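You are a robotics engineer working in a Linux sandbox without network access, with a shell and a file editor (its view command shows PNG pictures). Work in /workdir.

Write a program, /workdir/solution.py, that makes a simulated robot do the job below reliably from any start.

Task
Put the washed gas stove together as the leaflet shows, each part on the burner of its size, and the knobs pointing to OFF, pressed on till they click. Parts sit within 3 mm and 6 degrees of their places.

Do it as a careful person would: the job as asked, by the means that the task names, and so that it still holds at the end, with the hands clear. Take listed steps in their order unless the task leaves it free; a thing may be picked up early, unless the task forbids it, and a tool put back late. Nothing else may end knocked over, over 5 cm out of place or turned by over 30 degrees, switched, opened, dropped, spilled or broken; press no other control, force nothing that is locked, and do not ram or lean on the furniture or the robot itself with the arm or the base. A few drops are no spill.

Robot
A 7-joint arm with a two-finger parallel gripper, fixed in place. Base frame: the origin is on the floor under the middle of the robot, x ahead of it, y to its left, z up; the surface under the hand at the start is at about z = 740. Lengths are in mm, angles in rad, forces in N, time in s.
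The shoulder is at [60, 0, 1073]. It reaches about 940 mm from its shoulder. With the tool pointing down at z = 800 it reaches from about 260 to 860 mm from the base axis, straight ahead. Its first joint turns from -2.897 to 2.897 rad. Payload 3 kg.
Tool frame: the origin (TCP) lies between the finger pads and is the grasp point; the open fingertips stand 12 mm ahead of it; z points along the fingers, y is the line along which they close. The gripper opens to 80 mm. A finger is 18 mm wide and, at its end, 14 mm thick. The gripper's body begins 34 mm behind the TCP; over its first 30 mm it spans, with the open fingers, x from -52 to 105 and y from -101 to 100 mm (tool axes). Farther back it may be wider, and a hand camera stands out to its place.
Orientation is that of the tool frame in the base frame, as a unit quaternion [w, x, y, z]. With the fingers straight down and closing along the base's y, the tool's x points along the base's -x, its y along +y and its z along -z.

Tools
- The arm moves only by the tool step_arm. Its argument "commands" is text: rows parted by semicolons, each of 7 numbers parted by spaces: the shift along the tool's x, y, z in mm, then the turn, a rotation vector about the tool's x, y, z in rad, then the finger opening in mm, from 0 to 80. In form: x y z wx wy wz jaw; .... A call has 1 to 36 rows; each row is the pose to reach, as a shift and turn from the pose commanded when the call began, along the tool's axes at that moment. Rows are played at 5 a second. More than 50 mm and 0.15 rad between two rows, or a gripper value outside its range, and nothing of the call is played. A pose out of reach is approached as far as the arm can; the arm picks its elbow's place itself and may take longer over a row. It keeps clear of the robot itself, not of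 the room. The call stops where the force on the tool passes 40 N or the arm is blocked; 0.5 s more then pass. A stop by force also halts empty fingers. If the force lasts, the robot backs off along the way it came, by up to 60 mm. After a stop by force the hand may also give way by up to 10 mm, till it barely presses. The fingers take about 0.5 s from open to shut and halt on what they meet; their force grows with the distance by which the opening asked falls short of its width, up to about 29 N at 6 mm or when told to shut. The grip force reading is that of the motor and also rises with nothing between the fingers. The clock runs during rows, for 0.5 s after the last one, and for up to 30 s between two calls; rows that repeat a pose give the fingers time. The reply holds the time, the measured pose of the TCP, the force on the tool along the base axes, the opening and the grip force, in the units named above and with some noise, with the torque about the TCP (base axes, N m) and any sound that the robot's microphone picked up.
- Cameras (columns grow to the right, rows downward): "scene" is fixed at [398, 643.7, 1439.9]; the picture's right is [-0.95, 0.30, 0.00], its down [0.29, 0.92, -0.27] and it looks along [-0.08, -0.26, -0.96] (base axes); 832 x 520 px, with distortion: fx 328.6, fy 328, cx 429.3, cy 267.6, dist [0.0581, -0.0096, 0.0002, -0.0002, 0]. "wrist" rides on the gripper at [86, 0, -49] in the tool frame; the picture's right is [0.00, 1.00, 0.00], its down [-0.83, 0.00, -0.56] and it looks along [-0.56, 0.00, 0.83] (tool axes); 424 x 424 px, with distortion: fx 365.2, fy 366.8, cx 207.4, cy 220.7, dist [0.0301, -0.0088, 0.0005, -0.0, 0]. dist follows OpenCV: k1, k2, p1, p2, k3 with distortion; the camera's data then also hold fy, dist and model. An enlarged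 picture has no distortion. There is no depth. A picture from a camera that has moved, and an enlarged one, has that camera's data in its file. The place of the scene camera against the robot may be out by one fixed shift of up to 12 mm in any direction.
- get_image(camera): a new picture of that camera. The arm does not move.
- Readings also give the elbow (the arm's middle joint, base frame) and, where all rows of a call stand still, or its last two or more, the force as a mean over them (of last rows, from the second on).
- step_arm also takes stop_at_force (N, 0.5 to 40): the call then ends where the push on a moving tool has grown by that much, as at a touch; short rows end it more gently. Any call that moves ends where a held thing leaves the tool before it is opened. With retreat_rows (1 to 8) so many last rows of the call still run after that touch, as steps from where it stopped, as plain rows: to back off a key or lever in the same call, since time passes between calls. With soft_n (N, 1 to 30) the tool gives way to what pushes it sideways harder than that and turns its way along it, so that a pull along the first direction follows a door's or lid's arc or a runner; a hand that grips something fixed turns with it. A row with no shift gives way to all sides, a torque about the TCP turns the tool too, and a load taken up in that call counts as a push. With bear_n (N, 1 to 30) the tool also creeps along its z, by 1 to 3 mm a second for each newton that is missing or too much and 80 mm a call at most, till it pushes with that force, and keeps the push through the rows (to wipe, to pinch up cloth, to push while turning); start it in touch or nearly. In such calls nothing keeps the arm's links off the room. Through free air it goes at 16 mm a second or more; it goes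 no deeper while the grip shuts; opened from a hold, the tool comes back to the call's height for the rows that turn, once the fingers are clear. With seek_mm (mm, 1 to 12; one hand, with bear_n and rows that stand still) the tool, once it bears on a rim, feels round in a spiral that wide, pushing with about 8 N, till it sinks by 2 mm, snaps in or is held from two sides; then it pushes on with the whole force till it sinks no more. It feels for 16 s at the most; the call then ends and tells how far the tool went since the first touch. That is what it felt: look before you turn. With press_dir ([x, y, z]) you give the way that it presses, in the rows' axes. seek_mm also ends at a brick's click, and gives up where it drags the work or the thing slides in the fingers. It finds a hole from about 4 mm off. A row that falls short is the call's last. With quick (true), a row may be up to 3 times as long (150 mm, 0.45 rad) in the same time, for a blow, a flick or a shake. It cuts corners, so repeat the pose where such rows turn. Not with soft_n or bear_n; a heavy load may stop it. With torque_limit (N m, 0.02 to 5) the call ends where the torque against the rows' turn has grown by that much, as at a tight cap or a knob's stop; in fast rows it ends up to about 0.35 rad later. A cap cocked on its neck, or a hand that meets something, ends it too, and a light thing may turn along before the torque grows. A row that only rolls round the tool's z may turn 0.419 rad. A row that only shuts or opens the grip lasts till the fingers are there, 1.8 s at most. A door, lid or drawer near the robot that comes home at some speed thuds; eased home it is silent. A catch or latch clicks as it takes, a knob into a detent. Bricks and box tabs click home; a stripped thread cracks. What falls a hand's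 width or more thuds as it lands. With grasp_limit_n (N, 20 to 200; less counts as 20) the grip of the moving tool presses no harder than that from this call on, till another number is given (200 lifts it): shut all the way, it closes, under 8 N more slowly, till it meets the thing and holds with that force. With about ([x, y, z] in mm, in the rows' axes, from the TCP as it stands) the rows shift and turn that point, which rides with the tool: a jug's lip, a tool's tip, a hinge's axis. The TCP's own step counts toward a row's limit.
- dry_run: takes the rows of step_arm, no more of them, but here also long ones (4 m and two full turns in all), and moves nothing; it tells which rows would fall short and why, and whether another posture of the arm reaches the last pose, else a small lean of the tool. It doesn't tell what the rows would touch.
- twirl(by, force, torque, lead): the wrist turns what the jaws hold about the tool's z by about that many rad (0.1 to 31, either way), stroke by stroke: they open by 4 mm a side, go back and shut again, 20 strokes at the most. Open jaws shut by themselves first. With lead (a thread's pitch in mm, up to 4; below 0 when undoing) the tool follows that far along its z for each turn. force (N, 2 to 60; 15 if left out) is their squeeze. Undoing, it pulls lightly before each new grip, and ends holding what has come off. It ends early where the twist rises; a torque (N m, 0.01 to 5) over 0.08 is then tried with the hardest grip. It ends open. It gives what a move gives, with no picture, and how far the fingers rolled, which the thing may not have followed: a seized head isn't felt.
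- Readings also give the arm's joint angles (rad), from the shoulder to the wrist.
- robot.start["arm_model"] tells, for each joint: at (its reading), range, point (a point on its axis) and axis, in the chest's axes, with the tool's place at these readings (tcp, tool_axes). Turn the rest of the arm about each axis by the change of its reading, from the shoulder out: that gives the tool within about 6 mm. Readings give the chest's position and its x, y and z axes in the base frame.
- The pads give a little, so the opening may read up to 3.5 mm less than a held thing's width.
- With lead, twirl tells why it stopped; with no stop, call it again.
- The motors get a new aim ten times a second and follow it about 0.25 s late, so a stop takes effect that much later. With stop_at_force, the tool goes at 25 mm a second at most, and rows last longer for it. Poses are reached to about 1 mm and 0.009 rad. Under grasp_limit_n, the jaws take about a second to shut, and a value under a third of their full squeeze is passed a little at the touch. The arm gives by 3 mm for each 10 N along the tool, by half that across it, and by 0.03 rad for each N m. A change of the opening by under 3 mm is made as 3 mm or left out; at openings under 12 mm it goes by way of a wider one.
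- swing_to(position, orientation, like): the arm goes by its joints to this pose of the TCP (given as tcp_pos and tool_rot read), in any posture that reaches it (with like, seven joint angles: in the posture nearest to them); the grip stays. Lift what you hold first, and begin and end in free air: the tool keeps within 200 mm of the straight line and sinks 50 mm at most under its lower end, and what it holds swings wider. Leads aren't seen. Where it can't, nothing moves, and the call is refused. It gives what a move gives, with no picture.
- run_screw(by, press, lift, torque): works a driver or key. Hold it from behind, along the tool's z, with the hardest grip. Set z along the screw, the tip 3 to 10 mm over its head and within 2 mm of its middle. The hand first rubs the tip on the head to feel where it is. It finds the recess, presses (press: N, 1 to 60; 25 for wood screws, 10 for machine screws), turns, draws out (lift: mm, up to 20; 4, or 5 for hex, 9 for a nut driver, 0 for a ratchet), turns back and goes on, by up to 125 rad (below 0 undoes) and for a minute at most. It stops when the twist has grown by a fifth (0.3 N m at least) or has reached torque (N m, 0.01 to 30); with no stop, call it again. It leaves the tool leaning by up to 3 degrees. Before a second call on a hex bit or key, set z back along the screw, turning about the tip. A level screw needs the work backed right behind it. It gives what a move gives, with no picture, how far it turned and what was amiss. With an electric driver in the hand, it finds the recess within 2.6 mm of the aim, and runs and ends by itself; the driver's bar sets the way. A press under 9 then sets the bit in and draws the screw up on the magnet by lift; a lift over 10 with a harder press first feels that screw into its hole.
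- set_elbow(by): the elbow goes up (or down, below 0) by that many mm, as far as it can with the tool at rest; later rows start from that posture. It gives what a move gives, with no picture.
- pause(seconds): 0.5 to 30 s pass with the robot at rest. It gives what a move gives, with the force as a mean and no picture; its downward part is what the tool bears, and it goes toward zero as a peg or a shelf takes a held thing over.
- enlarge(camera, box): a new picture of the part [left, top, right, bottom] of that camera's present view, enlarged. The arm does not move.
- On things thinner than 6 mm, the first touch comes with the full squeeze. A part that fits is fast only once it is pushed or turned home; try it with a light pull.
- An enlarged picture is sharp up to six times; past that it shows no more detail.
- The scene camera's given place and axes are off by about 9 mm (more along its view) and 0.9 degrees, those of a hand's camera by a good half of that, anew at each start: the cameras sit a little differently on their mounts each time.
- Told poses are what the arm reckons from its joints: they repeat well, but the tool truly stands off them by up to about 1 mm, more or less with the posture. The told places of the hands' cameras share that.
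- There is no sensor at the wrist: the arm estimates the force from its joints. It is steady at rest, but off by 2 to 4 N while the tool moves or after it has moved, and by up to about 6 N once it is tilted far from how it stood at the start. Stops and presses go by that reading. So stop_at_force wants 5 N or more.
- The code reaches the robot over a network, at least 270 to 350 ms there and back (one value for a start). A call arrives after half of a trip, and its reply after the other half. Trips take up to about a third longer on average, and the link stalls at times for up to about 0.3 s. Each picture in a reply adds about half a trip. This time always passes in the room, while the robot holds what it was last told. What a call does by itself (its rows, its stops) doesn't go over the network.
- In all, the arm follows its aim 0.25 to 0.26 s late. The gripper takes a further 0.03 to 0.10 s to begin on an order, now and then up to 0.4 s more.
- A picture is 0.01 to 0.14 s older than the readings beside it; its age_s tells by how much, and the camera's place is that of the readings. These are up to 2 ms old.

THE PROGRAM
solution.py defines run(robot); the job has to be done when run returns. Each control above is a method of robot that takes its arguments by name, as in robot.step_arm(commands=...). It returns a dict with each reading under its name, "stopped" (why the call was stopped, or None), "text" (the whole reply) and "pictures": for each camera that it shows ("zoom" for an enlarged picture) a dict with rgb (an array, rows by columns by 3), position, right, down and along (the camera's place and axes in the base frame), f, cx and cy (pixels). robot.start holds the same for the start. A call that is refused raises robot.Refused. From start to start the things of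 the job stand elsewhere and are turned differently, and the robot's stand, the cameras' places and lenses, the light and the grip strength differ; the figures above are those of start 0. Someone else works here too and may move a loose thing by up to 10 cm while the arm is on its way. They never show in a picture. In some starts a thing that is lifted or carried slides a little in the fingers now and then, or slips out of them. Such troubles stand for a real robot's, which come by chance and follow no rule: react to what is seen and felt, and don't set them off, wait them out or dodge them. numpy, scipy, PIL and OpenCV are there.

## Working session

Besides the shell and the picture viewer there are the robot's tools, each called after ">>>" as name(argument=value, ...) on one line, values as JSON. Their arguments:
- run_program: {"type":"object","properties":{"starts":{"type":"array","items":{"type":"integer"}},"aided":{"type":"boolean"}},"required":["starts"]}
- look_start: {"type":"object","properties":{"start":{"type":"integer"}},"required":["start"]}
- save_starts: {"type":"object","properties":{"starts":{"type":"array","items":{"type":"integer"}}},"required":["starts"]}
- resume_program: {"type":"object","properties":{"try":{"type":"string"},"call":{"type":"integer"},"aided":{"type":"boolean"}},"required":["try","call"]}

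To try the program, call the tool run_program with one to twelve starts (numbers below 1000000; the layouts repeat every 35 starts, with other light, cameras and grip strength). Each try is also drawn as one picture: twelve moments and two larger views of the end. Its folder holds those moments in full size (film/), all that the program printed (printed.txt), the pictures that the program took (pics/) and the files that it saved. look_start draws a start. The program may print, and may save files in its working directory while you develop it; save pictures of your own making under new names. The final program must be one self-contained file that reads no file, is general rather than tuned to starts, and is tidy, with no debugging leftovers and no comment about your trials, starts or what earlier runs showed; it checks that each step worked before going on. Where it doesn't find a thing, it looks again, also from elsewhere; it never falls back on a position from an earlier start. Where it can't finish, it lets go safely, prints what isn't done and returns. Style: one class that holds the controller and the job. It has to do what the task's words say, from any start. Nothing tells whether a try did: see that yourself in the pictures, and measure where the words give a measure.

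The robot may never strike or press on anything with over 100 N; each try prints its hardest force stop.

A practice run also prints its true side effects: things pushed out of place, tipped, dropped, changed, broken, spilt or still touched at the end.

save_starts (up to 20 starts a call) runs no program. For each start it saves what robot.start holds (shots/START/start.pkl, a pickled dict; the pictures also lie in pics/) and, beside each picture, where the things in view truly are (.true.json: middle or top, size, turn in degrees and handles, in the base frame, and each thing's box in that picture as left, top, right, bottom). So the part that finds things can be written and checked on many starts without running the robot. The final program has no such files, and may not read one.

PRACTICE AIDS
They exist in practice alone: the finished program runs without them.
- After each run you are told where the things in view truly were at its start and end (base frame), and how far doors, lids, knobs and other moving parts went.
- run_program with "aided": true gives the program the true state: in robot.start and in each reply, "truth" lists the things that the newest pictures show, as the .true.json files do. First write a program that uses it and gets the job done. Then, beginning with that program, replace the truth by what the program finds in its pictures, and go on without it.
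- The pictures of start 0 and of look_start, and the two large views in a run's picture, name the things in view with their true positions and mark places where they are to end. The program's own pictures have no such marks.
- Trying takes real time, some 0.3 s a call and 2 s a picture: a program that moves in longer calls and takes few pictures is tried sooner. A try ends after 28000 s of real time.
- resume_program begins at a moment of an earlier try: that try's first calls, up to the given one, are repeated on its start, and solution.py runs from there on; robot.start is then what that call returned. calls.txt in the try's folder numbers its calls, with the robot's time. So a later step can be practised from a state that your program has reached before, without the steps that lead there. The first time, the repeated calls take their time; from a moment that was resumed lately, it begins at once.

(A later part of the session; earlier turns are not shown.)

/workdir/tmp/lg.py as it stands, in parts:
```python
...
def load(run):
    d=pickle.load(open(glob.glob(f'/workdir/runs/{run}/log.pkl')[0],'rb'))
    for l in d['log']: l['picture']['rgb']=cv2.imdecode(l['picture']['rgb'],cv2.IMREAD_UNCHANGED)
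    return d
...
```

>>> run_program(starts=[194,181,190], aided=true)

```text
start 194: the program ran to its end; ended at 940 s after 343 calls; force stops 0; side effects: none; picture: runs/056_start194/film.png
truly, at the start (base frame, mm): gas stove middle [417.0, 389.0, 782.0], turned -45.0 degrees; large drip dish middle [839.0, 52.0, 754.0], turned -45.0 degrees; large burner crown middle [223.0, 760.0, 758.0], turned -45.0 degrees; large burner cap middle [706.0, 100.0, 755.0], turned 144.0 degrees; pan support middle [-21.0, 700.0, 775.0], turned -45.0 degrees; small drip dish middle [689.0, -84.0, 754.0], turned 134.0 degrees; small burner crown middle [12.0, 540.0, 754.0], turned -69.0 degrees; small burner cap middle [721.0, 226.0, 755.0], turned -45.0 degrees; pan support middle [155.0, 643.0, 775.0], turned -30.0 degrees; medium drip dish middle [573.0, 33.0, 754.0], turned 1.0 degrees; medium burner crown middle [93.0, 525.0, 758.0], turned -45.0 degrees; medium burner cap middle [658.0, 177.0, 755.0], turned -45.0 degrees; pan support middle [99.0, 820.0, 775.0], turned -15.0 degrees; stove knob middle [303.0, 723.0, 761.0], turned 47.0 degrees; stove knob middle [776.0, 281.0, 761.0], turned -158.0 degrees; stove knob middle [690.0, 372.0, 753.0], turned -128.0 degrees
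truly, at the end (base frame, mm): gas stove middle [417.0, 389.0, 782.0], turned -45.0 degrees; large drip dish middle [314.0, 528.0, 812.0], turned -159.0 degrees; large burner crown middle [315.0, 528.0, 826.0], turned -105.0 degrees; large burner cap middle [315.0, 528.0, 837.0], turned 144.0 degrees; pan support middle [435.0, 408.0, 833.0], turned -135.0 degrees; small drip dish middle [436.0, 408.0, 812.0], turned 49.0 degrees; small burner crown middle [436.0, 408.0, 826.0], turned -124.0 degrees; small burner cap middle [436.0, 408.0, 837.0], turned -90.0 degrees; pan support middle [555.0, 287.0, 833.0], turned -135.0 degrees; medium drip dish middle [556.0, 288.0, 812.0], turned -24.0 degrees; medium burner crown middle [556.0, 287.0, 826.0], turned -150.0 degrees; medium burner cap middle [556.0, 288.0, 837.0], turned -45.0 degrees; pan support middle [315.0, 529.0, 833.0], turned 46.0 degrees; stove knob middle [223.0, 436.0, 823.0], turned -45.0 degrees; stove knob middle [344.0, 315.0, 823.0], turned -45.0 degrees; stove knob middle [464.0, 195.0, 823.0], turned -45.0 degrees
 The stove is put together. moved large cap, FAIL large cap, catch knob x3, aside x1
calls 343 pics 115 sim 939.9 cpu 73

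start 181: the program ran to its end; ended at 903 s after 332 calls; force stops 0; side effects: none; picture: runs/056_start181/film.png
truly, at the start (base frame, mm): gas stove middle [453.0, 283.0, 782.0], turned -45.0 degrees; large drip dish middle [875.0, -54.0, 754.0], turned -45.0 degrees; large burner crown middle [258.0, 654.0, 758.0], turned -45.0 degrees; large burner cap middle [767.0, 11.0, 755.0], turned -45.0 degrees; pan support middle [14.0, 594.0, 775.0], turned -45.0 degrees; small drip dish middle [765.0, -164.0, 754.0], turned -45.0 degrees; small burner crown middle [67.0, 477.0, 758.0], turned -45.0 degrees; small burner cap middle [757.0, 120.0, 755.0], turned -45.0 degrees; pan support middle [191.0, 537.0, 775.0], turned -30.0 degrees; medium drip dish middle [610.0, -76.0, 754.0], turned -157.0 degrees; medium burner crown middle [129.0, 419.0, 758.0], turned -45.0 degrees; medium burner cap middle [693.0, 71.0, 755.0], turned -45.0 degrees; pan support middle [134.0, 714.0, 775.0], turned -15.0 degrees; stove knob middle [344.0, 606.0, 761.0], turned -136.0 degrees; stove knob middle [934.0, 53.0, 761.0], turned 100.0 degrees; stove knob middle [817.0, 220.0, 758.0], turned 56.0 degrees
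truly, at the end (base frame, mm): gas stove middle [453.0, 283.0, 782.0], turned -45.0 degrees; large drip dish middle [351.0, 422.0, 812.0], turned -129.0 degrees; large burner crown middle [351.0, 422.0, 826.0], turned -45.0 degrees; large burner cap middle [350.0, 421.0, 837.0], turned -45.0 degrees; pan support middle [470.0, 302.0, 833.0], turned -135.0 degrees; small drip dish middle [471.0, 302.0, 812.0], turned -133.0 degrees; small burner crown middle [471.0, 301.0, 826.0], turned -105.0 degrees; small burner cap middle [471.0, 301.0, 837.0], turned -90.0 degrees; pan support middle [592.0, 181.0, 833.0], turned -135.0 degrees; medium drip dish middle [591.0, 181.0, 812.0], turned 159.0 degrees; medium burner crown middle [591.0, 181.0, 826.0], turned 150.0 degrees; medium burner cap middle [592.0, 181.0, 837.0], turned -90.0 degrees; pan support middle [351.0, 422.0, 833.0], turned 45.0 degrees; stove knob middle [379.0, 209.0, 823.0], turned -45.0 degrees; stove knob middle [259.0, 330.0, 823.0], turned -45.0 degrees; stove knob middle [499.0, 89.0, 823.0], turned -45.0 degrees
 The stove is put together. aside x2
calls 332 pics 109 sim 902.7 cpu 57

start 190: the program ran to its end; ended at 874 s after 323 calls; force stops 0; side effects: none; picture: runs/056_start190/film.png
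truly, at the start (base frame, mm): gas stove middle [470.0, 80.0, 782.0], turned -90.0 degrees; large drip dish middle [530.0, -457.0, 754.0], turned -90.0 degrees; large burner crown middle [595.0, 474.0, 758.0], turned -92.0 degrees; large burner cap middle [500.0, -335.0, 755.0], turned -90.0 degrees; pan support middle [384.0, 611.0, 775.0], turned -92.0 degrees; small drip dish middle [375.0, -457.0, 754.0], turned -90.0 degrees; small burner crown middle [336.0, 492.0, 758.0], turned -92.0 degrees; small burner cap middle [570.0, -250.0, 755.0], turned -90.0 degrees; pan support middle [464.0, 443.0, 775.0], turned -77.0 degrees; medium drip dish middle [344.0, -304.0, 754.0], turned -81.0 degrees; medium burner crown middle [335.0, 407.0, 758.0], turned -92.0 degrees; medium burner cap middle [490.0, -240.0, 755.0], turned -90.0 degrees; pan support middle [554.0, 606.0, 775.0], turned -62.0 degrees; stove knob middle [623.0, 411.0, 761.0], turned -94.0 degrees; stove knob middle [682.0, -224.0, 758.0], turned -90.0 degrees; stove knob middle [719.0, -443.0, 753.0], turned 144.0 degrees
truly, at the end (base frame, mm): gas stove middle [470.0, 80.0, 782.0], turned -90.0 degrees; large drip dish middle [497.0, 249.0, 812.0], turned 10.0 degrees; large burner crown middle [497.0, 250.0, 826.0], turned -77.0 degrees; large burner cap middle [496.0, 250.0, 837.0], turned 0.0 degrees; pan support middle [496.0, 80.0, 833.0], turned -1.0 degrees; small drip dish middle [497.0, 80.0, 812.0], turned -160.0 degrees; small burner crown middle [496.0, 80.0, 826.0], turned -152.0 degrees; small burner cap middle [495.0, 80.0, 837.0], turned -89.0 degrees; pan support middle [495.0, -91.0, 833.0], turned -90.0 degrees; medium drip dish middle [497.0, -91.0, 812.0], turned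 -112.0 degrees; medium burner crown middle [496.0, -90.0, 826.0], turned 163.0 degrees; medium burner cap middle [495.0, -90.0, 837.0], turned -90.0 degrees; pan support middle [496.0, 250.0, 833.0], turned 0.0 degrees; stove knob middle [366.0, 250.0, 823.0], turned -91.0 degrees; stove knob middle [366.0, 80.0, 823.0], turned -90.0 degrees; stove knob middle [366.0, -90.0, 823.0], turned -90.0 degrees
 The stove is put together. moved large dish, FAIL large dish, aside x1
calls 323 pics 107 sim 873.8 cpu 71
```

```bash
cd /workdir && ls runs/056_start194 && grep -n "== knob" runs/056_start194/diag.txt && awk '/== knob/{f=1} f' runs/056_start194/diag.txt | cut -c1-200 | head -70
```

```text
calls.txt
diag.txt
film
film.png
log.pkl
pics
printed.txt
solution.py
130:== knob large [-317.  130.  -58.] call 242
148:== knob small [330. 151. -58.] call 276
162:== knob medium [205. 152. -59.] call 298
== knob large [-317.  130.  -58.] call 242
  plan c0.7 lean 0->0 w11 yaw 67->-24
  locate pic 88 q 0.96 moved [-0.6 -0.2 -1. ] vs truth [-0.4  0.5  0.2] tilt 0.3/0 dyaw 0.2
  still pic 89 True q 0.93 
  load pic 90 True w 11.0 q 0.98/0.98 off [-0.3  0.6 -0.8] [ 0.1  0.  -0.1] vs truth [-0.6  0.3  0. ] tilt 0.2/0 dyaw -0.8
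  load pic 91 True w 11.0 q 0.78/0.92 off [ 1.3  0.4 -2.7] [ 0.   0.  -0.1] vs truth [-1.1  0.   1.2] tilt 0.2/0 dyaw 0.1
    put err [-0.4 -0.2 15.3] entry [ 0.7 -0.2] F [-1.0, -1.6, 0.9] w 11.0
  load pic 92 True w 11.0 q 0.97/0.97 off [ 1.4  0.5 -2.4] [ 0.   0.  -0.1] vs truth [-0.6 -0.6  1.6] tilt 0.2/0 dyaw -0.3
    put err [-0.2  0.3 16.1] entry [-0.   0.1] F [-1.4, 0.7, 0.2] w 11.0
  load pic 93 True w 11.0 q 0.97/0.97 off [ 1.3  0.4 -2.4] [ 0.1  0.  -0.1] vs truth [-0.3 -0.4  1.9] tilt 0.3/0 dyaw 0.2
    put err [-0.5 -0.4 16.1] entry [0.8 0.1] F [-0.6, 0.3, 0.6] w 11.0
  load pic 94 True w 11.0 q 0.97/0.97 off [ 1.4  0.2 -2.2] [ 0.1  0.  -0.1] vs truth [-0.3 -0.8  1.4] tilt 0.3/0 dyaw -0.3
    put err [ 0.6 -0.4  5.3] entry [-0.2  0.4] F [-2.3, 1.7, 0.1] w 11.0
   ! 272 glide glide ['heard: snap'] [224. 436. 836.]
    press err [ 0.1 -0.4  7.4] F [-2.7, -8.6, 19.8] w 11.0
  locate pic 95 q 0.97 moved [ 0.2  0.4 -0.7] vs truth [ 0.4  0.2 -0.8] tilt 0.1/0 dyaw -0.3
  misplacement [ 0.5 -0.7  0.1  0.3]
  SEATED vs truth [ 0.2 -0.2 -0.1] tilt 0.0/0 dyaw -0.0
== knob small [330. 151. -58.] call 276
  plan c6.1 lean 0->0 w11 yaw 69->-3
  locate pic 96 q 0.96 moved [-0.1  0.5 -1. ] vs truth [-0.8  0.1  0.2] tilt 0.1/0 dyaw 0.2
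  plan c1.1 lean 6->6 w11 yaw -89->-3
  locate pic 97 q 0.97 moved [ 0.5 -0.7 -0.5] vs truth [-0.3 -0.6 -0.3] tilt 0.0/0 dyaw -0.2
  still pic 98 True q 0.95 
  load pic 99 True w 11.0 q 0.97/0.97 off [-0.6  0.1 -0.8] [-0.3 -0.3 -0.1] vs truth [ 0.2 -0.6 -0.8] tilt 0.0/0 dyaw -0.2
  load pic 100 True w 11.0 q 0.95/0.95 off [-0.6  0.4 -0.8] [-0.3 -0.3 -0.1] vs truth [ 0.6  0.4 -0.9] tilt 0.2/0 dyaw -0.1
    put err [0.2 0.2 3.6] entry [0.1 0.5] F [-1.6, 0.1, 1.4] w 11.0
   ! 294 glide glide ['heard: snap'] [344. 315. 838.]
    press err [0.1 0.2 4.8] F [-1.3, -1.7, 12.1] w 11.0
  locate pic 101 q 0.91 moved [ 0.   0.6 -0.8] vs truth [-0.6  1.2 -0.9] tilt 0.1/0 dyaw -0.2
  misplacement [ 0.6 -0.8  0.1  0.2]
  SEATED vs truth [-0.6  0.6 -0.1] tilt 0.0/0 dyaw -0.0
== knob medium [205. 152. -59.] call 298
-- aside [205. 152. -59.]
  plan c5.6 lean 10->10 w36 yaw -6->8
  locate pic 102 q 0.92 moved [ 2.4  2.1 -8.3] vs truth [ 0.7  0.3 -0.2] tilt 0.3/0 dyaw 1.7
  plan c5.7 lean 10->10 w36 yaw 23->70
  locate pic 103 q 0.92 moved [-0.3  0.3 -0.1] vs truth [ 0.4  0.6 -0.4] tilt 0.5/0 dyaw 1.3
  still pic 104 True q 0.92 
  load pic 105 True w 35.0 q 0.99/0.99 off [-0.3  0.2 -0.5] [-0.  -0.1  0.2] vs truth [ 0.2  1.  -0.5] tilt 0.5/0 dyaw 1.3
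  load pic 106 True w 35.0 q 0.97/0.97 off [-0.6  0.4 -0.7] [-0.  -0.1  0.2] vs truth [-0.3  0.6 -0.5] tilt 0.3/0 dyaw 0.9
    put err [-0.1  0.5  2. ] entry [0.1 0.2] F [0.8, 0.3, 0.5] w 35.0
  plan c0.2 lean 6->6 w11 yaw -20->19
  locate pic 107 q 0.94 moved [ 0.9 -0.9 -0.3] vs truth [ 0.4  0.  -0.4] tilt 0.2/0 dyaw -0.0
  still pic 108 True q 0.93 
  load pic 109 True w 11.0 q 0.92/0.92 off [0.2 0.2 0.1] [-0.1 -0.2 -0.1] vs truth [ 0.6 -0.3 -0.5] tilt 0.2/0 dyaw -0.0
  load pic 110 True w 11.0 q 0.90/0.90 off [ 0.1  0.2 -0. ] [-0.1 -0.1 -0.1] vs truth [ 0.3  0.2 -0.7] tilt 0.1/0 dyaw -0.0
    put err [0.3 0.2 3.3] entry [-0.3 -0.3] F [0.8, -0.4, 0.7] w 11.0
   ! 332 glide glide ['heard: snap'] [464. 196. 838.]
    press err [0.3 0.3 7.8] F [-7.2, -3.2, 21.5] w 11.0
  locate pic 111 q 0.90 moved [ 0.1  0.2 -0.8] vs truth [-0.3  0.5 -0.9] tilt 0.1/0 dyaw 0.1
  misplacement [ 0.2 -0.8  0.1  0.1]
  SEATED vs truth [-0.4  0.3 -0.1] tilt 0.0/0 dyaw -0.0
  locate pic 112 q 0.86 moved [ 0.3  1.3 -0.4] vs truth [0.4 1.  0.5] tilt 0.1/0 dyaw 0.0
  misplacement [ 1.3 -0.4  0.1  0. ]
  SEATED vs truth [ 0.2 -0.3  0.9] tilt 0.0/0 dyaw 0.0
  locate pic 112 q 0.84 moved [ 0.1  1.3 -0.4] vs truth [ 0.2 -0.1  0. ] tilt 0.3/0 dyaw -0.3
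  misplacement [ 1.3 -0.4  0.3  0.7]
  SEATED vs truth [ 0.2 -1.3  0.4] tilt 0.0/0 dyaw -1.0
  locate pic 112 q 0.95 moved [-0.1  0.1 -0.3] vs truth [ 0.1 -0.2 -0.4] tilt 0.2/0 dyaw 0.4
  misplacement [ 0.1 -0.3  0.2  0.4]
  SEATED vs truth [ 0.2 -0.2 -0.1] tilt 0.0/0 dyaw -0.0
  locate pic 113 q 0.93 moved [ 0.5  0.5 -0.4] vs truth [ 0.1 -0.2  0.5] tilt 0.1/0 dyaw 0.0
  misplacement [ 0.7 -0.4  0.1  0. ]
  SEATED vs truth [-0.5 -0.7  0.9] tilt 0.0/0 dyaw 0.0
  locate pic 113 q 0.84 moved [-0.4  0.2 -0.6] vs truth [ 0.   0.5 -0.2] tilt 0.3/0 dyaw 0.3
  misplacement [ 0.5 -0.6  0.3  0.3]
  SEATED vs truth [0.5 0.3 0.4] tilt 0.0/0 dyaw -0.0
  locate pic 113 q 0.97 moved [ 0.2 -0.1 -0.4] vs truth [-0.3  0.2 -0.5] tilt 0.2/0 dyaw -0.1
  misplacement [ 0.2 -0.4  0.2  0.1]
```

```bash
cd /workdir && for r in 056_start194 056_start181 056_start190; do echo $r; grep -c "put err" runs/$r/diag.txt; grep "  ! " runs/$r/diag.txt | cut -c1-150 | head -24; done
```

```text
056_start194
19
   ! 272 glide glide ['heard: snap'] [224. 436. 836.]
   ! 294 glide glide ['heard: snap'] [344. 315. 838.]
   ! 332 glide glide ['heard: snap'] [464. 196. 838.]
056_start181
17
   ! 261 glide glide ['heard: snap'] [259. 330. 838.]
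   ! 282 glide glide ['heard: snap'] [379. 209. 838.]
   ! 319 glide glide ['heard: snap'] [500.  90. 837.]
056_start190
16
   ! 252 glide glide ['heard: snap'] [366. 250. 838.]
   ! 272 glide glide ['heard: snap'] [366.  80. 838.]
   ! 310 glide glide ['heard: snap'] [366. -90. 837.]
```

```bash
cd /workdir && sed -n 248,274p runs/056_start194/calls.txt | cut -c1-170; python - <<'E'
import pickle,numpy as np,glob
np.set_printoptions(suppress=True,precision=1,linewidth=200)
L=pickle.load(open('runs/056_start194/log.pkl','rb'))
for m in L['moves']:
    if 248<=m[0]<=273: print(m[0],m[1][:3,3],m[4],m[5],str(m[6])[:80])
E
```

```text
248 712.1 s step_arm
249 715.6 s step_arm
250 715.9 s get_image
251 722.7 s step_arm
252 723.1 s get_image
253 726.6 s step_arm
254 729.0 s step_arm
255 731.1 s step_arm
256 731.5 s get_image
257 734.7 s step_arm
258 737.1 s step_arm
259 739.2 s step_arm
260 739.5 s get_image
261 742.9 s step_arm
262 745.2 s step_arm
263 747.3 s step_arm
264 747.7 s get_image
265 751.0 s step_arm
266 755.7 s step_arm
267 757.4 s step_arm
268 759.1 s step_arm
269 760.8 s step_arm
270 762.5 s step_arm
271 764.1 s step_arm
272 765.8 s step_arm
273 767.7 s step_arm
274 769.3 s step_arm
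248 [303.1 723.7 775.6] [-1.0, 1.5, 0.1] 11.0 None
249 [303.  723.6 813.2] [-0.3, -0.2, -1.4] 11.0 None
251 [223.2 434.7 864.5] [-1.0, 2.0, 0.5] 11.0 None
253 [225.4 436.8 850.5] [-0.2, 0.3, 0.1] 11.0 None
254 [224.3 436.8 847.5] [-1.0, -1.6, 0.9] 11.0 stopped in row 8: the force on the tool changed by as much as was asked; the com
255 [224.7 437.1 863.2] [-1.6, 0.2, -0.3] 11.0 None
257 [226.1 436.9 850.9] [-1.0, 1.2, -0.8] 11.0 None
258 [225.9 437.1 848.6] [-1.4, 0.7, 0.2] 11.0 stopped in row 7: the force on the tool changed by as much as was asked; the com
259 [225.  436.3 863.5] [-2.5, 0.8, -2.0] 11.0 None
261 [225.4 438.5 850.6] [-1.1, 0.8, 0.9] 11.0 None
262 [224.1 438.  848.6] [-0.6, 0.3, 0.6] 11.0 stopped in row 7: the force on the tool changed by as much as was asked; the com
263 [224.8 437.  863.2] [0.1, 1.4, -1.8] 11.0 None
265 [222.9 437.1 850.2] [-0.6, 1.9, -0.4] 11.0 None
266 [223.7 436.3 838. ] [-2.3, 1.7, 0.1] 11.0 stopped in row 19: the force on the tool changed by as much as was asked; the co
267 [223.8 436.4 837.9] [-2.6, 0.4, 5.1] 11.0 None
268 [224.  436.4 837.9] [-2.9, -0.4, 7.5] 11.0 None
269 [224.  436.4 837.8] [-3.4, -1.3, 10.2] 11.0 None
270 [224.  436.4 837.7] [-4.0, -3.0, 15.1] 11.0 None
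271 [224.  436.4 837.7] [-4.3, -3.8, 17.7] 11.0 None
272 [223.8 435.9 836.4] [-2.7, -8.6, 19.8] 11.0 None
273 [223.8 435.9 836.4] [-0.1, -2.1, -0.3] 11.0 None
```

```bash
cd /workdir && echo "knob catches in earlier aided logs:"; for f in runs/*/diag.txt; do awk -v f=$f '/^== /{k=($2=="knob")} k&&/put err/{gsub(/[\[\]]/," "); if($5>7) c++} END{if(c) print f, c}' $f; done | tail -20; ls runs/*/diag.txt | wc -l
```

```text
knob catches in earlier aided logs:
runs/017_start19/diag.txt 1
runs/017_start6/diag.txt 1
runs/018_start2/diag.txt 3
runs/018_start3/diag.txt 1
runs/018_start5/diag.txt 5
runs/018_start7/diag.txt 1
runs/021_start22/diag.txt 1
runs/021_start26/diag.txt 4
runs/034_start119/diag.txt 1
runs/056_start194/diag.txt 3
99
```

```bash
cd /workdir && cp tmp/final_v5.py solution.py && python -c "import solution" && md5sum solution.py && rm -rf src_bak_c10 && cp -r src src_bak_c10 && grep -n "print\|open(\|truth\|pickle" solution.py
```

```text
ad29d49bd3eb25de8f24956a10bf6aa4  solution.py
1352:        footprint = np.vstack([circle(share * self.radius(part), 0, np.arange(25)) for share in (0.3, 0.7, 1.0)])
1353:        return [spot for spot in spots if self.height_at(heights, apply(spot, footprint)).max() < spot[2, 3] + 1]
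1499:        """Does the job, ends with the hand empty and clear, and prints what is left undone."""
1504:                print(f"Stopped: {reason}")
1507:        print(f"Not done: {', '.join(undone)}" if undone else "The stove is put together.")
```

>>> run_program(starts=[204,205,206,207,208,209,210,211,212,213,214,215])

```text
start 204: the program ran to its end; ended at 874 s after 324 calls; force stops 0; side effects: none; picture: runs/057_start204/film.png
truly, at the start (base frame, mm): gas stove middle [470.0, 80.0, 782.0], turned -90.0 degrees; large drip dish middle [530.0, -457.0, 754.0], turned -90.0 degrees; large burner crown middle [595.0, 480.0, 758.0], turned -90.0 degrees; large burner cap middle [500.0, -335.0, 755.0], turned -90.0 degrees; pan support middle [380.0, 610.0, 775.0], turned -90.0 degrees; small drip dish middle [375.0, -457.0, 754.0], turned -90.0 degrees; small burner crown middle [335.0, 490.0, 758.0], turned -90.0 degrees; small burner cap middle [570.0, -250.0, 755.0], turned -90.0 degrees; pan support middle [465.0, 445.0, 775.0], turned -75.0 degrees; medium drip dish middle [339.0, -258.0, 754.0], turned 2.0 degrees; medium burner crown middle [337.0, 405.0, 758.0], turned -90.0 degrees; medium burner cap middle [490.0, -240.0, 755.0], turned -90.0 degrees; pan support middle [550.0, 610.0, 775.0], turned -60.0 degrees; stove knob middle [590.0, 395.0, 761.0], turned -90.0 degrees; stove knob middle [644.0, -274.0, 761.0], turned 44.0 degrees; stove knob middle [666.0, -422.0, 761.0], turned 163.0 degrees
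truly, at the end (base frame, mm): gas stove middle [470.0, 80.0, 782.0], turned -90.0 degrees; large drip dish middle [496.0, 250.0, 812.0], turned 9.0 degrees; large burner crown middle [496.0, 250.0, 826.0], turned -75.0 degrees; large burner cap middle [496.0, 250.0, 837.0], turned 0.0 degrees; pan support middle [496.0, 250.0, 833.0], turned 1.0 degrees; small drip dish middle [496.0, 81.0, 812.0], turned -150.0 degrees; small burner crown middle [496.0, 80.0, 826.0], turned -165.0 degrees; small burner cap middle [496.0, 80.0, 837.0], turned -90.0 degrees; pan support middle [496.0, -90.0, 833.0], turned -90.0 degrees; medium drip dish middle [496.0, -89.0, 812.0], turned 9.0 degrees; medium burner crown middle [496.0, -91.0, 826.0], turned -180.0 degrees; medium burner cap middle [496.0, -91.0, 837.0], turned -90.0 degrees; pan support middle [496.0, 80.0, 833.0], turned 0.0 degrees; stove knob middle [366.0, 250.0, 823.0], turned -90.0 degrees; stove knob middle [366.0, 80.0, 823.0], turned -90.0 degrees; stove knob middle [366.0, -90.0, 823.0], turned -90.0 degrees
The stove is put together.

start 205: the program ran to its end; ended at 885 s after 323 calls; force stops 0; side effects: none; picture: runs/057_start205/film.png
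truly, at the start (base frame, mm): gas stove middle [417.0, 389.0, 782.0], turned -45.0 degrees; large drip dish middle [839.0, 52.0, 754.0], turned -45.0 degrees; large burner crown middle [223.0, 760.0, 758.0], turned -45.0 degrees; large burner cap middle [732.0, 117.0, 755.0], turned -45.0 degrees; pan support middle [-21.0, 700.0, 775.0], turned -45.0 degrees; small drip dish middle [730.0, -58.0, 754.0], turned -45.0 degrees; small burner crown middle [32.0, 583.0, 758.0], turned -45.0 degrees; small burner cap middle [712.0, 221.0, 755.0], turned 35.0 degrees; pan support middle [155.0, 643.0, 775.0], turned -30.0 degrees; medium drip dish middle [593.0, 55.0, 754.0], turned 168.0 degrees; medium burner crown middle [93.0, 525.0, 758.0], turned -45.0 degrees; medium burner cap middle [658.0, 177.0, 755.0], turned -45.0 degrees; pan support middle [99.0, 820.0, 775.0], turned -15.0 degrees; stove knob middle [286.0, 721.0, 761.0], turned 13.0 degrees; stove knob middle [852.0, 254.0, 758.0], turned 104.0 degrees; stove knob middle [782.0, 290.0, 761.0], turned 103.0 degrees
truly, at the end (base frame, mm): gas stove middle [417.0, 389.0, 782.0], turned -45.0 degrees; large drip dish middle [316.0, 528.0, 812.0], turned -128.0 degrees; large burner crown middle [315.0, 527.0, 826.0], turned -90.0 degrees; large burner cap middle [314.0, 528.0, 837.0], turned -75.0 degrees; pan support middle [316.0, 528.0, 833.0], turned -135.0 degrees; small drip dish middle [436.0, 408.0, 812.0], turned -135.0 degrees; small burner crown middle [436.0, 407.0, 826.0], turned -75.0 degrees; small burner cap middle [436.0, 408.0, 837.0], turned -10.0 degrees; pan support middle [556.0, 287.0, 833.0], turned -135.0 degrees; medium drip dish middle [555.0, 286.0, 812.0], turned 120.0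 degrees; medium burner crown middle [556.0, 287.0, 826.0], turned -150.0 degrees; medium burner cap middle [556.0, 286.0, 837.0], turned -90.0 degrees; pan support middle [436.0, 407.0, 833.0], turned 45.0 degrees; stove knob middle [344.0, 315.0, 823.0], turned -45.0 degrees; stove knob middle [464.0, 195.0, 823.0], turned -45.0 degrees; stove knob middle [223.0, 436.0, 823.0], turned -45.0 degrees
The stove is put together.

start 206: the program ran to its end; ended at 916 s after 336 calls; force stops 0; side effects: none; picture: runs/057_start206/film.png
truly, at the start (base frame, mm): gas stove middle [520.0, 30.0, 782.0], turned -90.0 degrees; large drip dish middle [580.0, -507.0, 754.0], turned -90.0 degrees; large burner crown middle [645.0, 430.0, 758.0], turned -90.0 degrees; large burner cap middle [550.0, -385.0, 755.0], turned -90.0 degrees; pan support middle [430.0, 560.0, 775.0], turned -90.0 degrees; small drip dish middle [404.0, -509.0, 754.0], turned 0.0 degrees; small burner crown middle [376.0, 420.0, 758.0], turned -97.0 degrees; small burner cap middle [620.0, -300.0, 755.0], turned -90.0 degrees; pan support middle [515.0, 395.0, 775.0], turned -75.0 degrees; medium drip dish middle [420.0, -345.0, 754.0], turned -90.0 degrees; medium burner crown middle [387.0, 355.0, 758.0], turned -90.0 degrees; medium burner cap middle [540.0, -290.0, 755.0], turned -90.0 degrees; pan support middle [600.0, 560.0, 775.0], turned -60.0 degrees; stove knob middle [640.0, 345.0, 761.0], turned -90.0 degrees; stove knob middle [692.0, -413.0, 761.0], turned -177.0 degrees; stove knob middle [702.0, -478.0, 761.0], turned -138.0 degrees
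truly, at the end (base frame, mm): gas stove middle [520.0, 30.0, 782.0], turned -90.0 degrees; large drip dish middle [546.0, 200.0, 812.0], turned -88.0 degrees; large burner crown middle [546.0, 200.0, 826.0], turned -77.0 degrees; large burner cap middle [546.0, 200.0, 837.0], turned -75.0 degrees; pan support middle [546.0, 201.0, 833.0], turned 180.0 degrees; small drip dish middle [547.0, 30.0, 812.0], turned -93.0 degrees; small burner crown middle [547.0, 30.0, 826.0], turned -171.0 degrees; small burner cap middle [547.0, 30.0, 837.0], turned -75.0 degrees; pan support middle [547.0, -140.0, 833.0], turned 0.0 degrees; medium drip dish middle [547.0, -140.0, 812.0], turned -144.0 degrees; medium burner crown middle [547.0, -140.0, 826.0], turned -180.0 degrees; medium burner cap middle [547.0, -140.0, 837.0], turned -74.0 degrees; pan support middle [546.0, 30.0, 833.0], turned 1.0 degrees; stove knob middle [416.0, -140.0, 823.0], turned -90.0 degrees; stove knob middle [416.0, 30.0, 823.0], turned -90.0 degrees; stove knob middle [416.0, 200.0, 823.0], turned -90.0 degrees
The stove is put together.

start 207: the program ran to its end; ended at 875 s after 329 calls; force stops 0; side effects: none; picture: runs/057_start207/film.png
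truly, at the start (base frame, mm): gas stove middle [417.0, 389.0, 782.0], turned -45.0 degrees; large drip dish middle [839.0, 52.0, 754.0], turned -45.0 degrees; large burner crown middle [223.0, 760.0, 758.0], turned -45.0 degrees; large burner cap middle [732.0, 117.0, 755.0], turned -45.0 degrees; pan support middle [-21.0, 700.0, 775.0], turned -45.0 degrees; small drip dish middle [730.0, -58.0, 754.0], turned -45.0 degrees; small burner crown middle [32.0, 583.0, 758.0], turned -45.0 degrees; small burner cap middle [733.0, 217.0, 755.0], turned -138.0 degrees; pan support middle [156.0, 643.0, 775.0], turned -30.0 degrees; medium drip dish middle [595.0, 59.0, 754.0], turned -60.0 degrees; medium burner crown middle [82.0, 505.0, 758.0], turned -122.0 degrees; medium burner cap middle [658.0, 177.0, 755.0], turned -45.0 degrees; pan support middle [99.0, 820.0, 775.0], turned -15.0 degrees; stove knob middle [279.0, 697.0, 761.0], turned -45.0 degrees; stove knob middle [901.0, 170.0, 761.0], turned 59.0 degrees; stove knob middle [802.0, 253.0, 761.0], turned -112.0 degrees
truly, at the end (base frame, mm): gas stove middle [417.0, 389.0, 782.0], turned -45.0 degrees; large drip dish middle [315.0, 528.0, 812.0], turned 99.0 degrees; large burner crown middle [316.0, 528.0, 826.0], turned -102.0 degrees; large burner cap middle [315.0, 528.0, 837.0], turned -75.0 degrees; pan support middle [316.0, 527.0, 833.0], turned -135.0 degrees; small drip dish middle [436.0, 407.0, 812.0], turned -135.0 degrees; small burner crown middle [436.0, 408.0, 826.0], turned 15.0 degrees; small burner cap middle [435.0, 408.0, 837.0], turned 177.0 degrees; pan support middle [436.0, 408.0, 833.0], turned -45.0 degrees; medium drip dish middle [556.0, 288.0, 812.0], turned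 -75.0 degrees; medium burner crown middle [556.0, 287.0, 826.0], turned 118.0 degrees; medium burner cap middle [556.0, 287.0, 837.0], turned -75.0 degrees; pan support middle [556.0, 287.0, 833.0], turned 45.0 degrees; stove knob middle [464.0, 195.0, 823.0], turned -45.0 degrees; stove knob middle [344.0, 315.0, 823.0], turned -45.0 degrees; stove knob middle [223.0, 436.0, 823.0], turned -45.0 degrees
The stove is put together.

start 208: the program ran to its end; ended at 877 s after 330 calls; force stops 0; side effects: none; picture: runs/057_start208/film.png
truly, at the start (base frame, mm): gas stove middle [488.0, 247.0, 782.0], turned -45.0 degrees; large drip dish middle [910.0, -90.0, 754.0], turned -45.0 degrees; large burner crown middle [293.0, 619.0, 758.0], turned -45.0 degrees; large burner cap middle [803.0, -25.0, 755.0], turned -45.0 degrees; pan support middle [49.0, 559.0, 775.0], turned -45.0 degrees; small drip dish middle [790.0, -199.0, 754.0], turned -46.0 degrees; small burner crown middle [123.0, 423.0, 758.0], turned -58.0 degrees; small burner cap middle [792.0, 85.0, 755.0], turned -45.0 degrees; pan support middle [226.0, 502.0, 775.0], turned -30.0 degrees; medium drip dish middle [682.0, -88.0, 754.0], turned -45.0 degrees; medium burner crown middle [161.0, 358.0, 758.0], turned 33.0 degrees; medium burner cap middle [726.0, 49.0, 755.0], turned -56.0 degrees; pan support middle [170.0, 679.0, 775.0], turned -15.0 degrees; stove knob middle [357.0, 571.0, 761.0], turned 175.0 degrees; stove knob middle [818.0, 188.0, 759.0], turned -57.0 degrees; stove knob middle [901.0, 130.0, 759.0], turned -117.0 degrees
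truly, at the end (base frame, mm): gas stove middle [488.0, 247.0, 782.0], turned -45.0 degrees; large drip dish middle [386.0, 387.0, 812.0], turned -145.0 degrees; large burner crown middle [386.0, 386.0, 826.0], turned -61.0 degrees; large burner cap middle [387.0, 387.0, 837.0], turned 15.0 degrees; pan support middle [626.0, 145.0, 833.0], turned -134.0 degrees; small drip dish middle [507.0, 267.0, 812.0], turned -141.0 degrees; small burner crown middle [507.0, 266.0, 826.0], turned -158.0 degrees; small burner cap middle [507.0, 266.0, 837.0], turned -90.0 degrees; pan support middle [507.0, 266.0, 833.0], turned -45.0 degrees; medium drip dish middle [626.0, 145.0, 812.0], turned -82.0 degrees; medium burner crown middle [627.0, 146.0, 826.0], turned -84.0 degrees; medium burner cap middle [627.0, 146.0, 837.0], turned -100.0 degrees; pan support middle [386.0, 386.0, 833.0], turned 45.0 degrees; stove knob middle [294.0, 294.0, 823.0], turned -45.0 degrees; stove knob middle [414.0, 174.0, 823.0], turned -45.0 degrees; stove leaflet middle [701.0, 488.0, 873.0], turned -44.0 degrees
The stove is put together.

start 209: the program ran to its end; ended at 897 s after 329 calls; force stops 0; side effects: none; picture: runs/057_start209/film.png
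truly, at the start (base frame, mm): gas stove middle [427.0, 392.0, 782.0], turned -45.0 degrees; large drip dish middle [839.0, 52.0, 754.0], turned -45.0 degrees; large burner crown middle [223.0, 760.0, 758.0], turned -45.0 degrees; large burner cap middle [732.0, 117.0, 755.0], turned -45.0 degrees; pan support middle [-21.0, 700.0, 775.0], turned -45.0 degrees; small drip dish middle [730.0, -58.0, 754.0], turned -45.0 degrees; small burner crown middle [32.0, 583.0, 758.0], turned -45.0 degrees; small burner cap middle [703.0, 229.0, 755.0], turned 125.0 degrees; pan support middle [156.0, 643.0, 775.0], turned -30.0 degrees; medium drip dish middle [597.0, 71.0, 754.0], turned -140.0 degrees; medium burner crown middle [76.0, 504.0, 758.0], turned -113.0 degrees; medium burner cap middle [658.0, 177.0, 755.0], turned -45.0 degrees; pan support middle [99.0, 820.0, 775.0], turned -15.0 degrees; stove knob middle [279.0, 697.0, 761.0], turned -45.0 degrees; stove knob middle [793.0, 262.0, 761.0], turned 105.0 degrees; stove knob middle [833.0, 215.0, 761.0], turned -39.0 degrees
truly, at the end (base frame, mm): gas stove middle [427.0, 392.0, 782.0], turned -45.0 degrees; large drip dish middle [327.0, 531.0, 812.0], turned 8.0 degrees; large burner crown middle [326.0, 532.0, 826.0], turned -103.0 degrees; large burner cap middle [326.0, 532.0, 837.0], turned -75.0 degrees; pan support middle [446.0, 410.0, 833.0], turned -135.0 degrees; small drip dish middle [446.0, 411.0, 812.0], turned -136.0 degrees; small burner crown middle [446.0, 411.0, 826.0], turned 14.0 degrees; small burner cap middle [446.0, 410.0, 837.0], turned 80.0 degrees; pan support middle [566.0, 289.0, 833.0], turned -136.0 degrees; medium drip dish middle [565.0, 290.0, 812.0], turned -162.0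 degrees; medium burner crown middle [565.0, 289.0, 826.0], turned -98.0 degrees; medium burner cap middle [566.0, 290.0, 837.0], turned -75.0 degrees; pan support middle [328.0, 532.0, 833.0], turned 45.0 degrees; stove knob middle [472.0, 198.0, 823.0], turned -46.0 degrees; stove knob middle [353.0, 319.0, 823.0], turned -45.0 degrees; stove knob middle [234.0, 440.0, 823.0], turned -46.0 degrees
The stove is put together.

start 210: the program ran to its end; ended at 971 s after 352 calls; force stops 0; side effects: none; picture: runs/057_start210/film.png
truly, at the start (base frame, mm): gas stove middle [417.0, 389.0, 782.0], turned -45.0 degrees; large drip dish middle [833.0, 43.0, 754.0], turned -46.0 degrees; large burner crown middle [223.0, 760.0, 758.0], turned -45.0 degrees; large burner cap middle [727.0, 110.0, 755.0], turned -46.0 degrees; pan support middle [-21.0, 700.0, 775.0], turned -45.0 degrees; small drip dish middle [722.0, -65.0, 754.0], turned -46.0 degrees; small burner crown middle [32.0, 583.0, 758.0], turned -45.0 degrees; small burner cap middle [718.0, 219.0, 755.0], turned -46.0 degrees; pan support middle [155.0, 643.0, 775.0], turned -30.0 degrees; medium drip dish middle [579.0, 63.0, 754.0], turned -50.0 degrees; medium burner crown middle [93.0, 525.0, 758.0], turned -45.0 degrees; medium burner cap middle [643.0, 163.0, 755.0], turned 121.0 degrees; pan support middle [99.0, 820.0, 775.0], turned -15.0 degrees; stove knob middle [279.0, 697.0, 761.0], turned -45.0 degrees; stove knob middle [763.0, 277.0, 761.0], turned -127.0 degrees; stove knob middle [791.0, 194.0, 761.0], turned -26.0 degrees
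truly, at the end (base frame, mm): gas stove middle [417.0, 389.0, 782.0], turned -45.0 degrees; large drip dish middle [315.0, 529.0, 812.0], turned 54.0 degrees; large burner crown middle [315.0, 527.0, 826.0], turned -105.0 degrees; large burner cap middle [315.0, 528.0, 837.0], turned -94.0 degrees; pan support middle [315.0, 527.0, 833.0], turned -136.0 degrees; small drip dish middle [436.0, 408.0, 812.0], turned -135.0 degrees; small burner crown middle [436.0, 407.0, 826.0], turned 7.0 degrees; small burner cap middle [435.0, 408.0, 837.0], turned -91.0 degrees; pan support middle [556.0, 288.0, 833.0], turned -135.0 degrees; medium drip dish middle [556.0, 288.0, 812.0], turned -105.0 degrees; medium burner crown middle [556.0, 287.0, 826.0], turned -150.0 degrees; medium burner cap middle [555.0, 287.0, 837.0], turned 120.0 degrees; pan support middle [436.0, 408.0, 833.0], turned 45.0 degrees; stove knob middle [223.0, 436.0, 823.0], turned -45.0 degrees; stove knob middle [344.0, 315.0, 823.0], turned -45.0 degrees; stove knob middle [464.0, 195.0, 823.0], turned -45.0 degrees
The stove is put together.

start 211: the program ran to its end; ended at 1030 s after 374 calls; force stops 0; side effects: none; picture: runs/057_start211/film.png
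truly, at the start (base frame, mm): gas stove middle [434.0, 400.0, 782.0], turned -44.0 degrees; large drip dish middle [839.0, 52.0, 754.0], turned -45.0 degrees; large burner crown middle [223.0, 760.0, 758.0], turned -45.0 degrees; large burner cap middle [732.0, 117.0, 755.0], turned -45.0 degrees; pan support middle [-21.0, 700.0, 775.0], turned -45.0 degrees; small drip dish middle [722.0, -78.0, 754.0], turned -111.0 degrees; small burner crown middle [10.0, 572.0, 758.0], turned 58.0 degrees; small burner cap middle [721.0, 226.0, 755.0], turned -45.0 degrees; pan support middle [155.0, 643.0, 775.0], turned -30.0 degrees; medium drip dish middle [612.0, 53.0, 754.0], turned -45.0 degrees; medium burner crown middle [93.0, 525.0, 758.0], turned -45.0 degrees; medium burner cap middle [658.0, 177.0, 755.0], turned -45.0 degrees; pan support middle [99.0, 820.0, 775.0], turned -15.0 degrees; stove knob middle [279.0, 697.0, 761.0], turned -45.0 degrees; stove knob middle [776.0, 299.0, 761.0], turned 45.0 degrees; stove knob middle [862.0, 210.0, 761.0], turned 118.0 degrees
truly, at the end (base frame, mm): gas stove middle [434.0, 400.0, 782.0], turned -44.0 degrees; large drip dish middle [330.0, 538.0, 812.0], turned 36.0 degrees; large burner crown middle [330.0, 537.0, 826.0], turned -89.0 degrees; large burner cap middle [330.0, 537.0, 837.0], turned -74.0 degrees; pan support middle [330.0, 538.0, 833.0], turned -135.0 degrees; small drip dish middle [452.0, 418.0, 812.0], turned -12.0 degrees; small burner crown middle [451.0, 419.0, 826.0], turned 43.0 degrees; small burner cap middle [452.0, 418.0, 837.0], turned 4.0 degrees; pan support middle [452.0, 418.0, 833.0], turned -45.0 degrees; medium drip dish middle [573.0, 300.0, 812.0], turned -75.0 degrees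; medium burner crown middle [574.0, 299.0, 826.0], turned -62.0 degrees; medium burner cap middle [574.0, 300.0, 837.0], turned -74.0 degrees; pan support middle [573.0, 299.0, 833.0], turned -44.0 degrees; stove knob middle [482.0, 207.0, 823.0], turned -44.0 degrees; stove knob middle [361.0, 325.0, 823.0], turned -44.0 degrees; stove knob middle [239.0, 444.0, 823.0], turned -44.0 degrees
The stove is put together.

start 212: the program ran to its end; ended at 955 s after 347 calls; force stops 0; side effects: none; picture: runs/057_start212/film.png
truly, at the start (base frame, mm): gas stove middle [417.0, 318.0, 782.0], turned -45.0 degrees; large drip dish middle [839.0, -19.0, 754.0], turned -45.0 degrees; large burner crown middle [223.0, 689.0, 758.0], turned -45.0 degrees; large burner cap middle [732.0, 46.0, 755.0], turned -45.0 degrees; pan support middle [-21.0, 629.0, 775.0], turned -45.0 degrees; small drip dish middle [730.0, -129.0, 754.0], turned -45.0 degrees; small burner crown middle [33.0, 485.0, 758.0], turned -126.0 degrees; small burner cap middle [721.0, 156.0, 755.0], turned -45.0 degrees; pan support middle [156.0, 573.0, 775.0], turned -30.0 degrees; medium drip dish middle [612.0, -18.0, 754.0], turned -45.0 degrees; medium burner crown middle [93.0, 454.0, 758.0], turned -45.0 degrees; medium burner cap middle [658.0, 106.0, 755.0], turned -45.0 degrees; pan support middle [99.0, 750.0, 775.0], turned -15.0 degrees; stove knob middle [279.0, 626.0, 761.0], turned -45.0 degrees; stove knob middle [797.0, 94.0, 761.0], turned -68.0 degrees; stove knob middle [843.0, 185.0, 760.0], turned -104.0 degrees
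truly, at the end (base frame, mm): gas stove middle [417.0, 318.0, 782.0], turned -45.0 degrees; large drip dish middle [315.0, 457.0, 812.0], turned 81.0 degrees; large burner crown middle [315.0, 457.0, 826.0], turned -93.0 degrees; large burner cap middle [314.0, 457.0, 837.0], turned -77.0 degrees; pan support middle [437.0, 338.0, 833.0], turned -135.0 degrees; small drip dish middle [436.0, 336.0, 812.0], turned 39.0 degrees; small burner crown middle [436.0, 337.0, 826.0], turned 83.0 degrees; small burner cap middle [436.0, 338.0, 837.0], turned -90.0 degrees; pan support middle [556.0, 217.0, 833.0], turned -135.0 degrees; medium drip dish middle [557.0, 217.0, 812.0], turned -57.0 degrees; medium burner crown middle [557.0, 217.0, 826.0], turned -120.0 degrees; medium burner cap middle [557.0, 217.0, 837.0], turned -90.0 degrees; pan support middle [316.0, 457.0, 833.0], turned 45.0 degrees; stove knob middle [464.0, 124.0, 823.0], turned -45.0 degrees; stove knob middle [344.0, 245.0, 823.0], turned -45.0 degrees; stove knob middle [223.0, 365.0, 823.0], turned -45.0 degrees
The stove is put together.

start 213: the program ran to its end; ended at 862 s after 317 calls; force stops 0; side effects: none; picture: runs/057_start213/film.png
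truly, at the start (base frame, mm): gas stove middle [413.0, 308.0, 782.0], turned -44.0 degrees; large drip dish middle [839.0, -19.0, 754.0], turned -45.0 degrees; large burner crown middle [225.0, 690.0, 758.0], turned -45.0 degrees; large burner cap middle [732.0, 46.0, 755.0], turned -45.0 degrees; pan support middle [-19.0, 629.0, 775.0], turned -45.0 degrees; small drip dish middle [728.0, -144.0, 754.0], turned -62.0 degrees; small burner crown middle [5.0, 479.0, 754.0], turned -8.0 degrees; small burner cap middle [721.0, 156.0, 755.0], turned -45.0 degrees; pan support middle [158.0, 573.0, 775.0], turned -30.0 degrees; medium drip dish middle [612.0, -18.0, 754.0], turned -45.0 degrees; medium burner crown middle [97.0, 454.0, 758.0], turned -45.0 degrees; medium burner cap middle [658.0, 106.0, 755.0], turned -45.0 degrees; pan support middle [101.0, 750.0, 775.0], turned -15.0 degrees; stove knob middle [282.0, 627.0, 761.0], turned -45.0 degrees; stove knob middle [863.0, 144.0, 761.0], turned -7.0 degrees; stove knob middle [788.0, 192.0, 761.0], turned -125.0 degrees
truly, at the end (base frame, mm): gas stove middle [413.0, 308.0, 782.0], turned -44.0 degrees; large drip dish middle [310.0, 445.0, 812.0], turned -102.0 degrees; large burner crown middle [309.0, 445.0, 826.0], turned -89.0 degrees; large burner cap middle [309.0, 446.0, 837.0], turned -74.0 degrees; pan support middle [431.0, 326.0, 833.0], turned -134.0 degrees; small drip dish middle [431.0, 327.0, 812.0], turned -162.0 degrees; small burner crown middle [431.0, 327.0, 826.0], turned -49.0 degrees; small burner cap middle [431.0, 326.0, 837.0], turned -89.0 degrees; pan support middle [554.0, 207.0, 833.0], turned -134.0 degrees; medium drip dish middle [553.0, 208.0, 812.0], turned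 -62.0 degrees; medium burner crown middle [553.0, 208.0, 826.0], turned -89.0 degrees; medium burner cap middle [553.0, 208.0, 837.0], turned -74.0 degrees; pan support middle [309.0, 445.0, 833.0], turned 46.0 degrees; stove knob middle [340.0, 234.0, 823.0], turned -44.0 degrees; stove knob middle [462.0, 115.0, 823.0], turned -44.0 degrees; stove knob middle [219.0, 353.0, 823.0], turned -44.0 degrees
The stove is put together.

start 214: the program ran to its end; ended at 946 s after 346 calls; force stops 0; side effects: none; picture: runs/057_start214/film.png
truly, at the start (base frame, mm): gas stove middle [417.0, 318.0, 782.0], turned -45.0 degrees; large drip dish middle [839.0, -19.0, 754.0], turned -45.0 degrees; large burner crown middle [220.0, 682.0, 758.0], turned -46.0 degrees; large burner cap middle [732.0, 46.0, 755.0], turned -45.0 degrees; pan support middle [-25.0, 626.0, 775.0], turned -46.0 degrees; small drip dish middle [730.0, -129.0, 754.0], turned -45.0 degrees; small burner crown middle [26.0, 508.0, 758.0], turned -46.0 degrees; small burner cap middle [721.0, 156.0, 755.0], turned -45.0 degrees; pan support middle [151.0, 566.0, 775.0], turned -31.0 degrees; medium drip dish middle [612.0, -18.0, 754.0], turned -45.0 degrees; medium burner crown middle [86.0, 449.0, 758.0], turned -46.0 degrees; medium burner cap middle [647.0, 118.0, 755.0], turned 53.0 degrees; pan support middle [97.0, 744.0, 775.0], turned -16.0 degrees; stove knob middle [275.0, 617.0, 761.0], turned -46.0 degrees; stove knob middle [777.0, 252.0, 759.0], turned -73.0 degrees; stove knob middle [916.0, 100.0, 761.0], turned -104.0 degrees
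truly, at the end (base frame, mm): gas stove middle [417.0, 318.0, 782.0], turned -45.0 degrees; large drip dish middle [316.0, 457.0, 812.0], turned -159.0 degrees; large burner crown middle [315.0, 457.0, 826.0], turned -31.0 degrees; large burner cap middle [315.0, 457.0, 837.0], turned 15.0 degrees; pan support middle [436.0, 337.0, 833.0], turned -135.0 degrees; small drip dish middle [436.0, 337.0, 812.0], turned -127.0 degrees; small burner crown middle [436.0, 337.0, 826.0], turned -106.0 degrees; small burner cap middle [436.0, 336.0, 837.0], turned -74.0 degrees; pan support middle [556.0, 217.0, 833.0], turned -134.0 degrees; medium drip dish middle [556.0, 217.0, 812.0], turned -63.0 degrees; medium burner crown middle [555.0, 217.0, 826.0], turned -121.0 degrees; medium burner cap middle [555.0, 217.0, 837.0], turned 23.0 degrees; pan support middle [315.0, 456.0, 833.0], turned 45.0 degrees; stove knob middle [464.0, 124.0, 823.0], turned -45.0 degrees; stove knob middle [223.0, 365.0, 823.0], turned -45.0 degrees; stove knob middle [344.0, 245.0, 823.0], turned -45.0 degrees
The stove is put together.

start 215: the program ran to its end; ended at 906 s after 331 calls; force stops 0; side effects: none; picture: runs/057_start215/film.png
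truly, at the start (base frame, mm): gas stove middle [417.0, 318.0, 782.0], turned -45.0 degrees; large drip dish middle [832.0, -32.0, 754.0], turned 43.0 degrees; large burner crown middle [230.0, 696.0, 758.0], turned -47.0 degrees; large burner cap middle [732.0, 46.0, 755.0], turned -45.0 degrees; pan support middle [-16.0, 642.0, 775.0], turned -47.0 degrees; small drip dish middle [730.0, -129.0, 754.0], turned -45.0 degrees; small burner crown middle [34.0, 524.0, 758.0], turned -47.0 degrees; small burner cap middle [721.0, 156.0, 755.0], turned -45.0 degrees; pan support middle [159.0, 581.0, 775.0], turned -32.0 degrees; medium drip dish middle [612.0, -18.0, 754.0], turned -45.0 degrees; medium burner crown middle [54.0, 441.0, 755.0], turned -68.0 degrees; medium burner cap middle [658.0, 106.0, 755.0], turned -45.0 degrees; pan support middle [190.0, 829.0, 775.0], turned -134.0 degrees; stove knob middle [276.0, 647.0, 761.0], turned -153.0 degrees; stove knob middle [853.0, 139.0, 761.0], turned -5.0 degrees; stove knob middle [759.0, 197.0, 761.0], turned 45.0 degrees
truly, at the end (base frame, mm): gas stove middle [417.0, 318.0, 782.0], turned -45.0 degrees; large drip dish middle [315.0, 457.0, 812.0], turned -36.0 degrees; large burner crown middle [315.0, 457.0, 826.0], turned -2.0 degrees; large burner cap middle [314.0, 457.0, 837.0], turned -75.0 degrees; pan support middle [315.0, 457.0, 833.0], turned -135.0 degrees; small drip dish middle [436.0, 337.0, 812.0], turned -126.0 degrees; small burner crown middle [436.0, 337.0, 826.0], turned -145.0 degrees; small burner cap middle [436.0, 337.0, 837.0], turned -90.0 degrees; pan support middle [557.0, 217.0, 833.0], turned -135.0 degrees; medium drip dish middle [557.0, 217.0, 812.0], turned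 -67.0 degrees; medium burner crown middle [556.0, 217.0, 826.0], turned -115.0 degrees; medium burner cap middle [556.0, 217.0, 837.0], turned -90.0 degrees; pan support middle [436.0, 337.0, 833.0], turned -45.0 degrees; stove knob middle [344.0, 245.0, 823.0], turned -45.0 degrees; stove knob middle [223.0, 365.0, 823.0], turned -45.0 degrees; stove knob middle [464.0, 125.0, 823.0], turned -45.0 degrees
The stove is put together.
```

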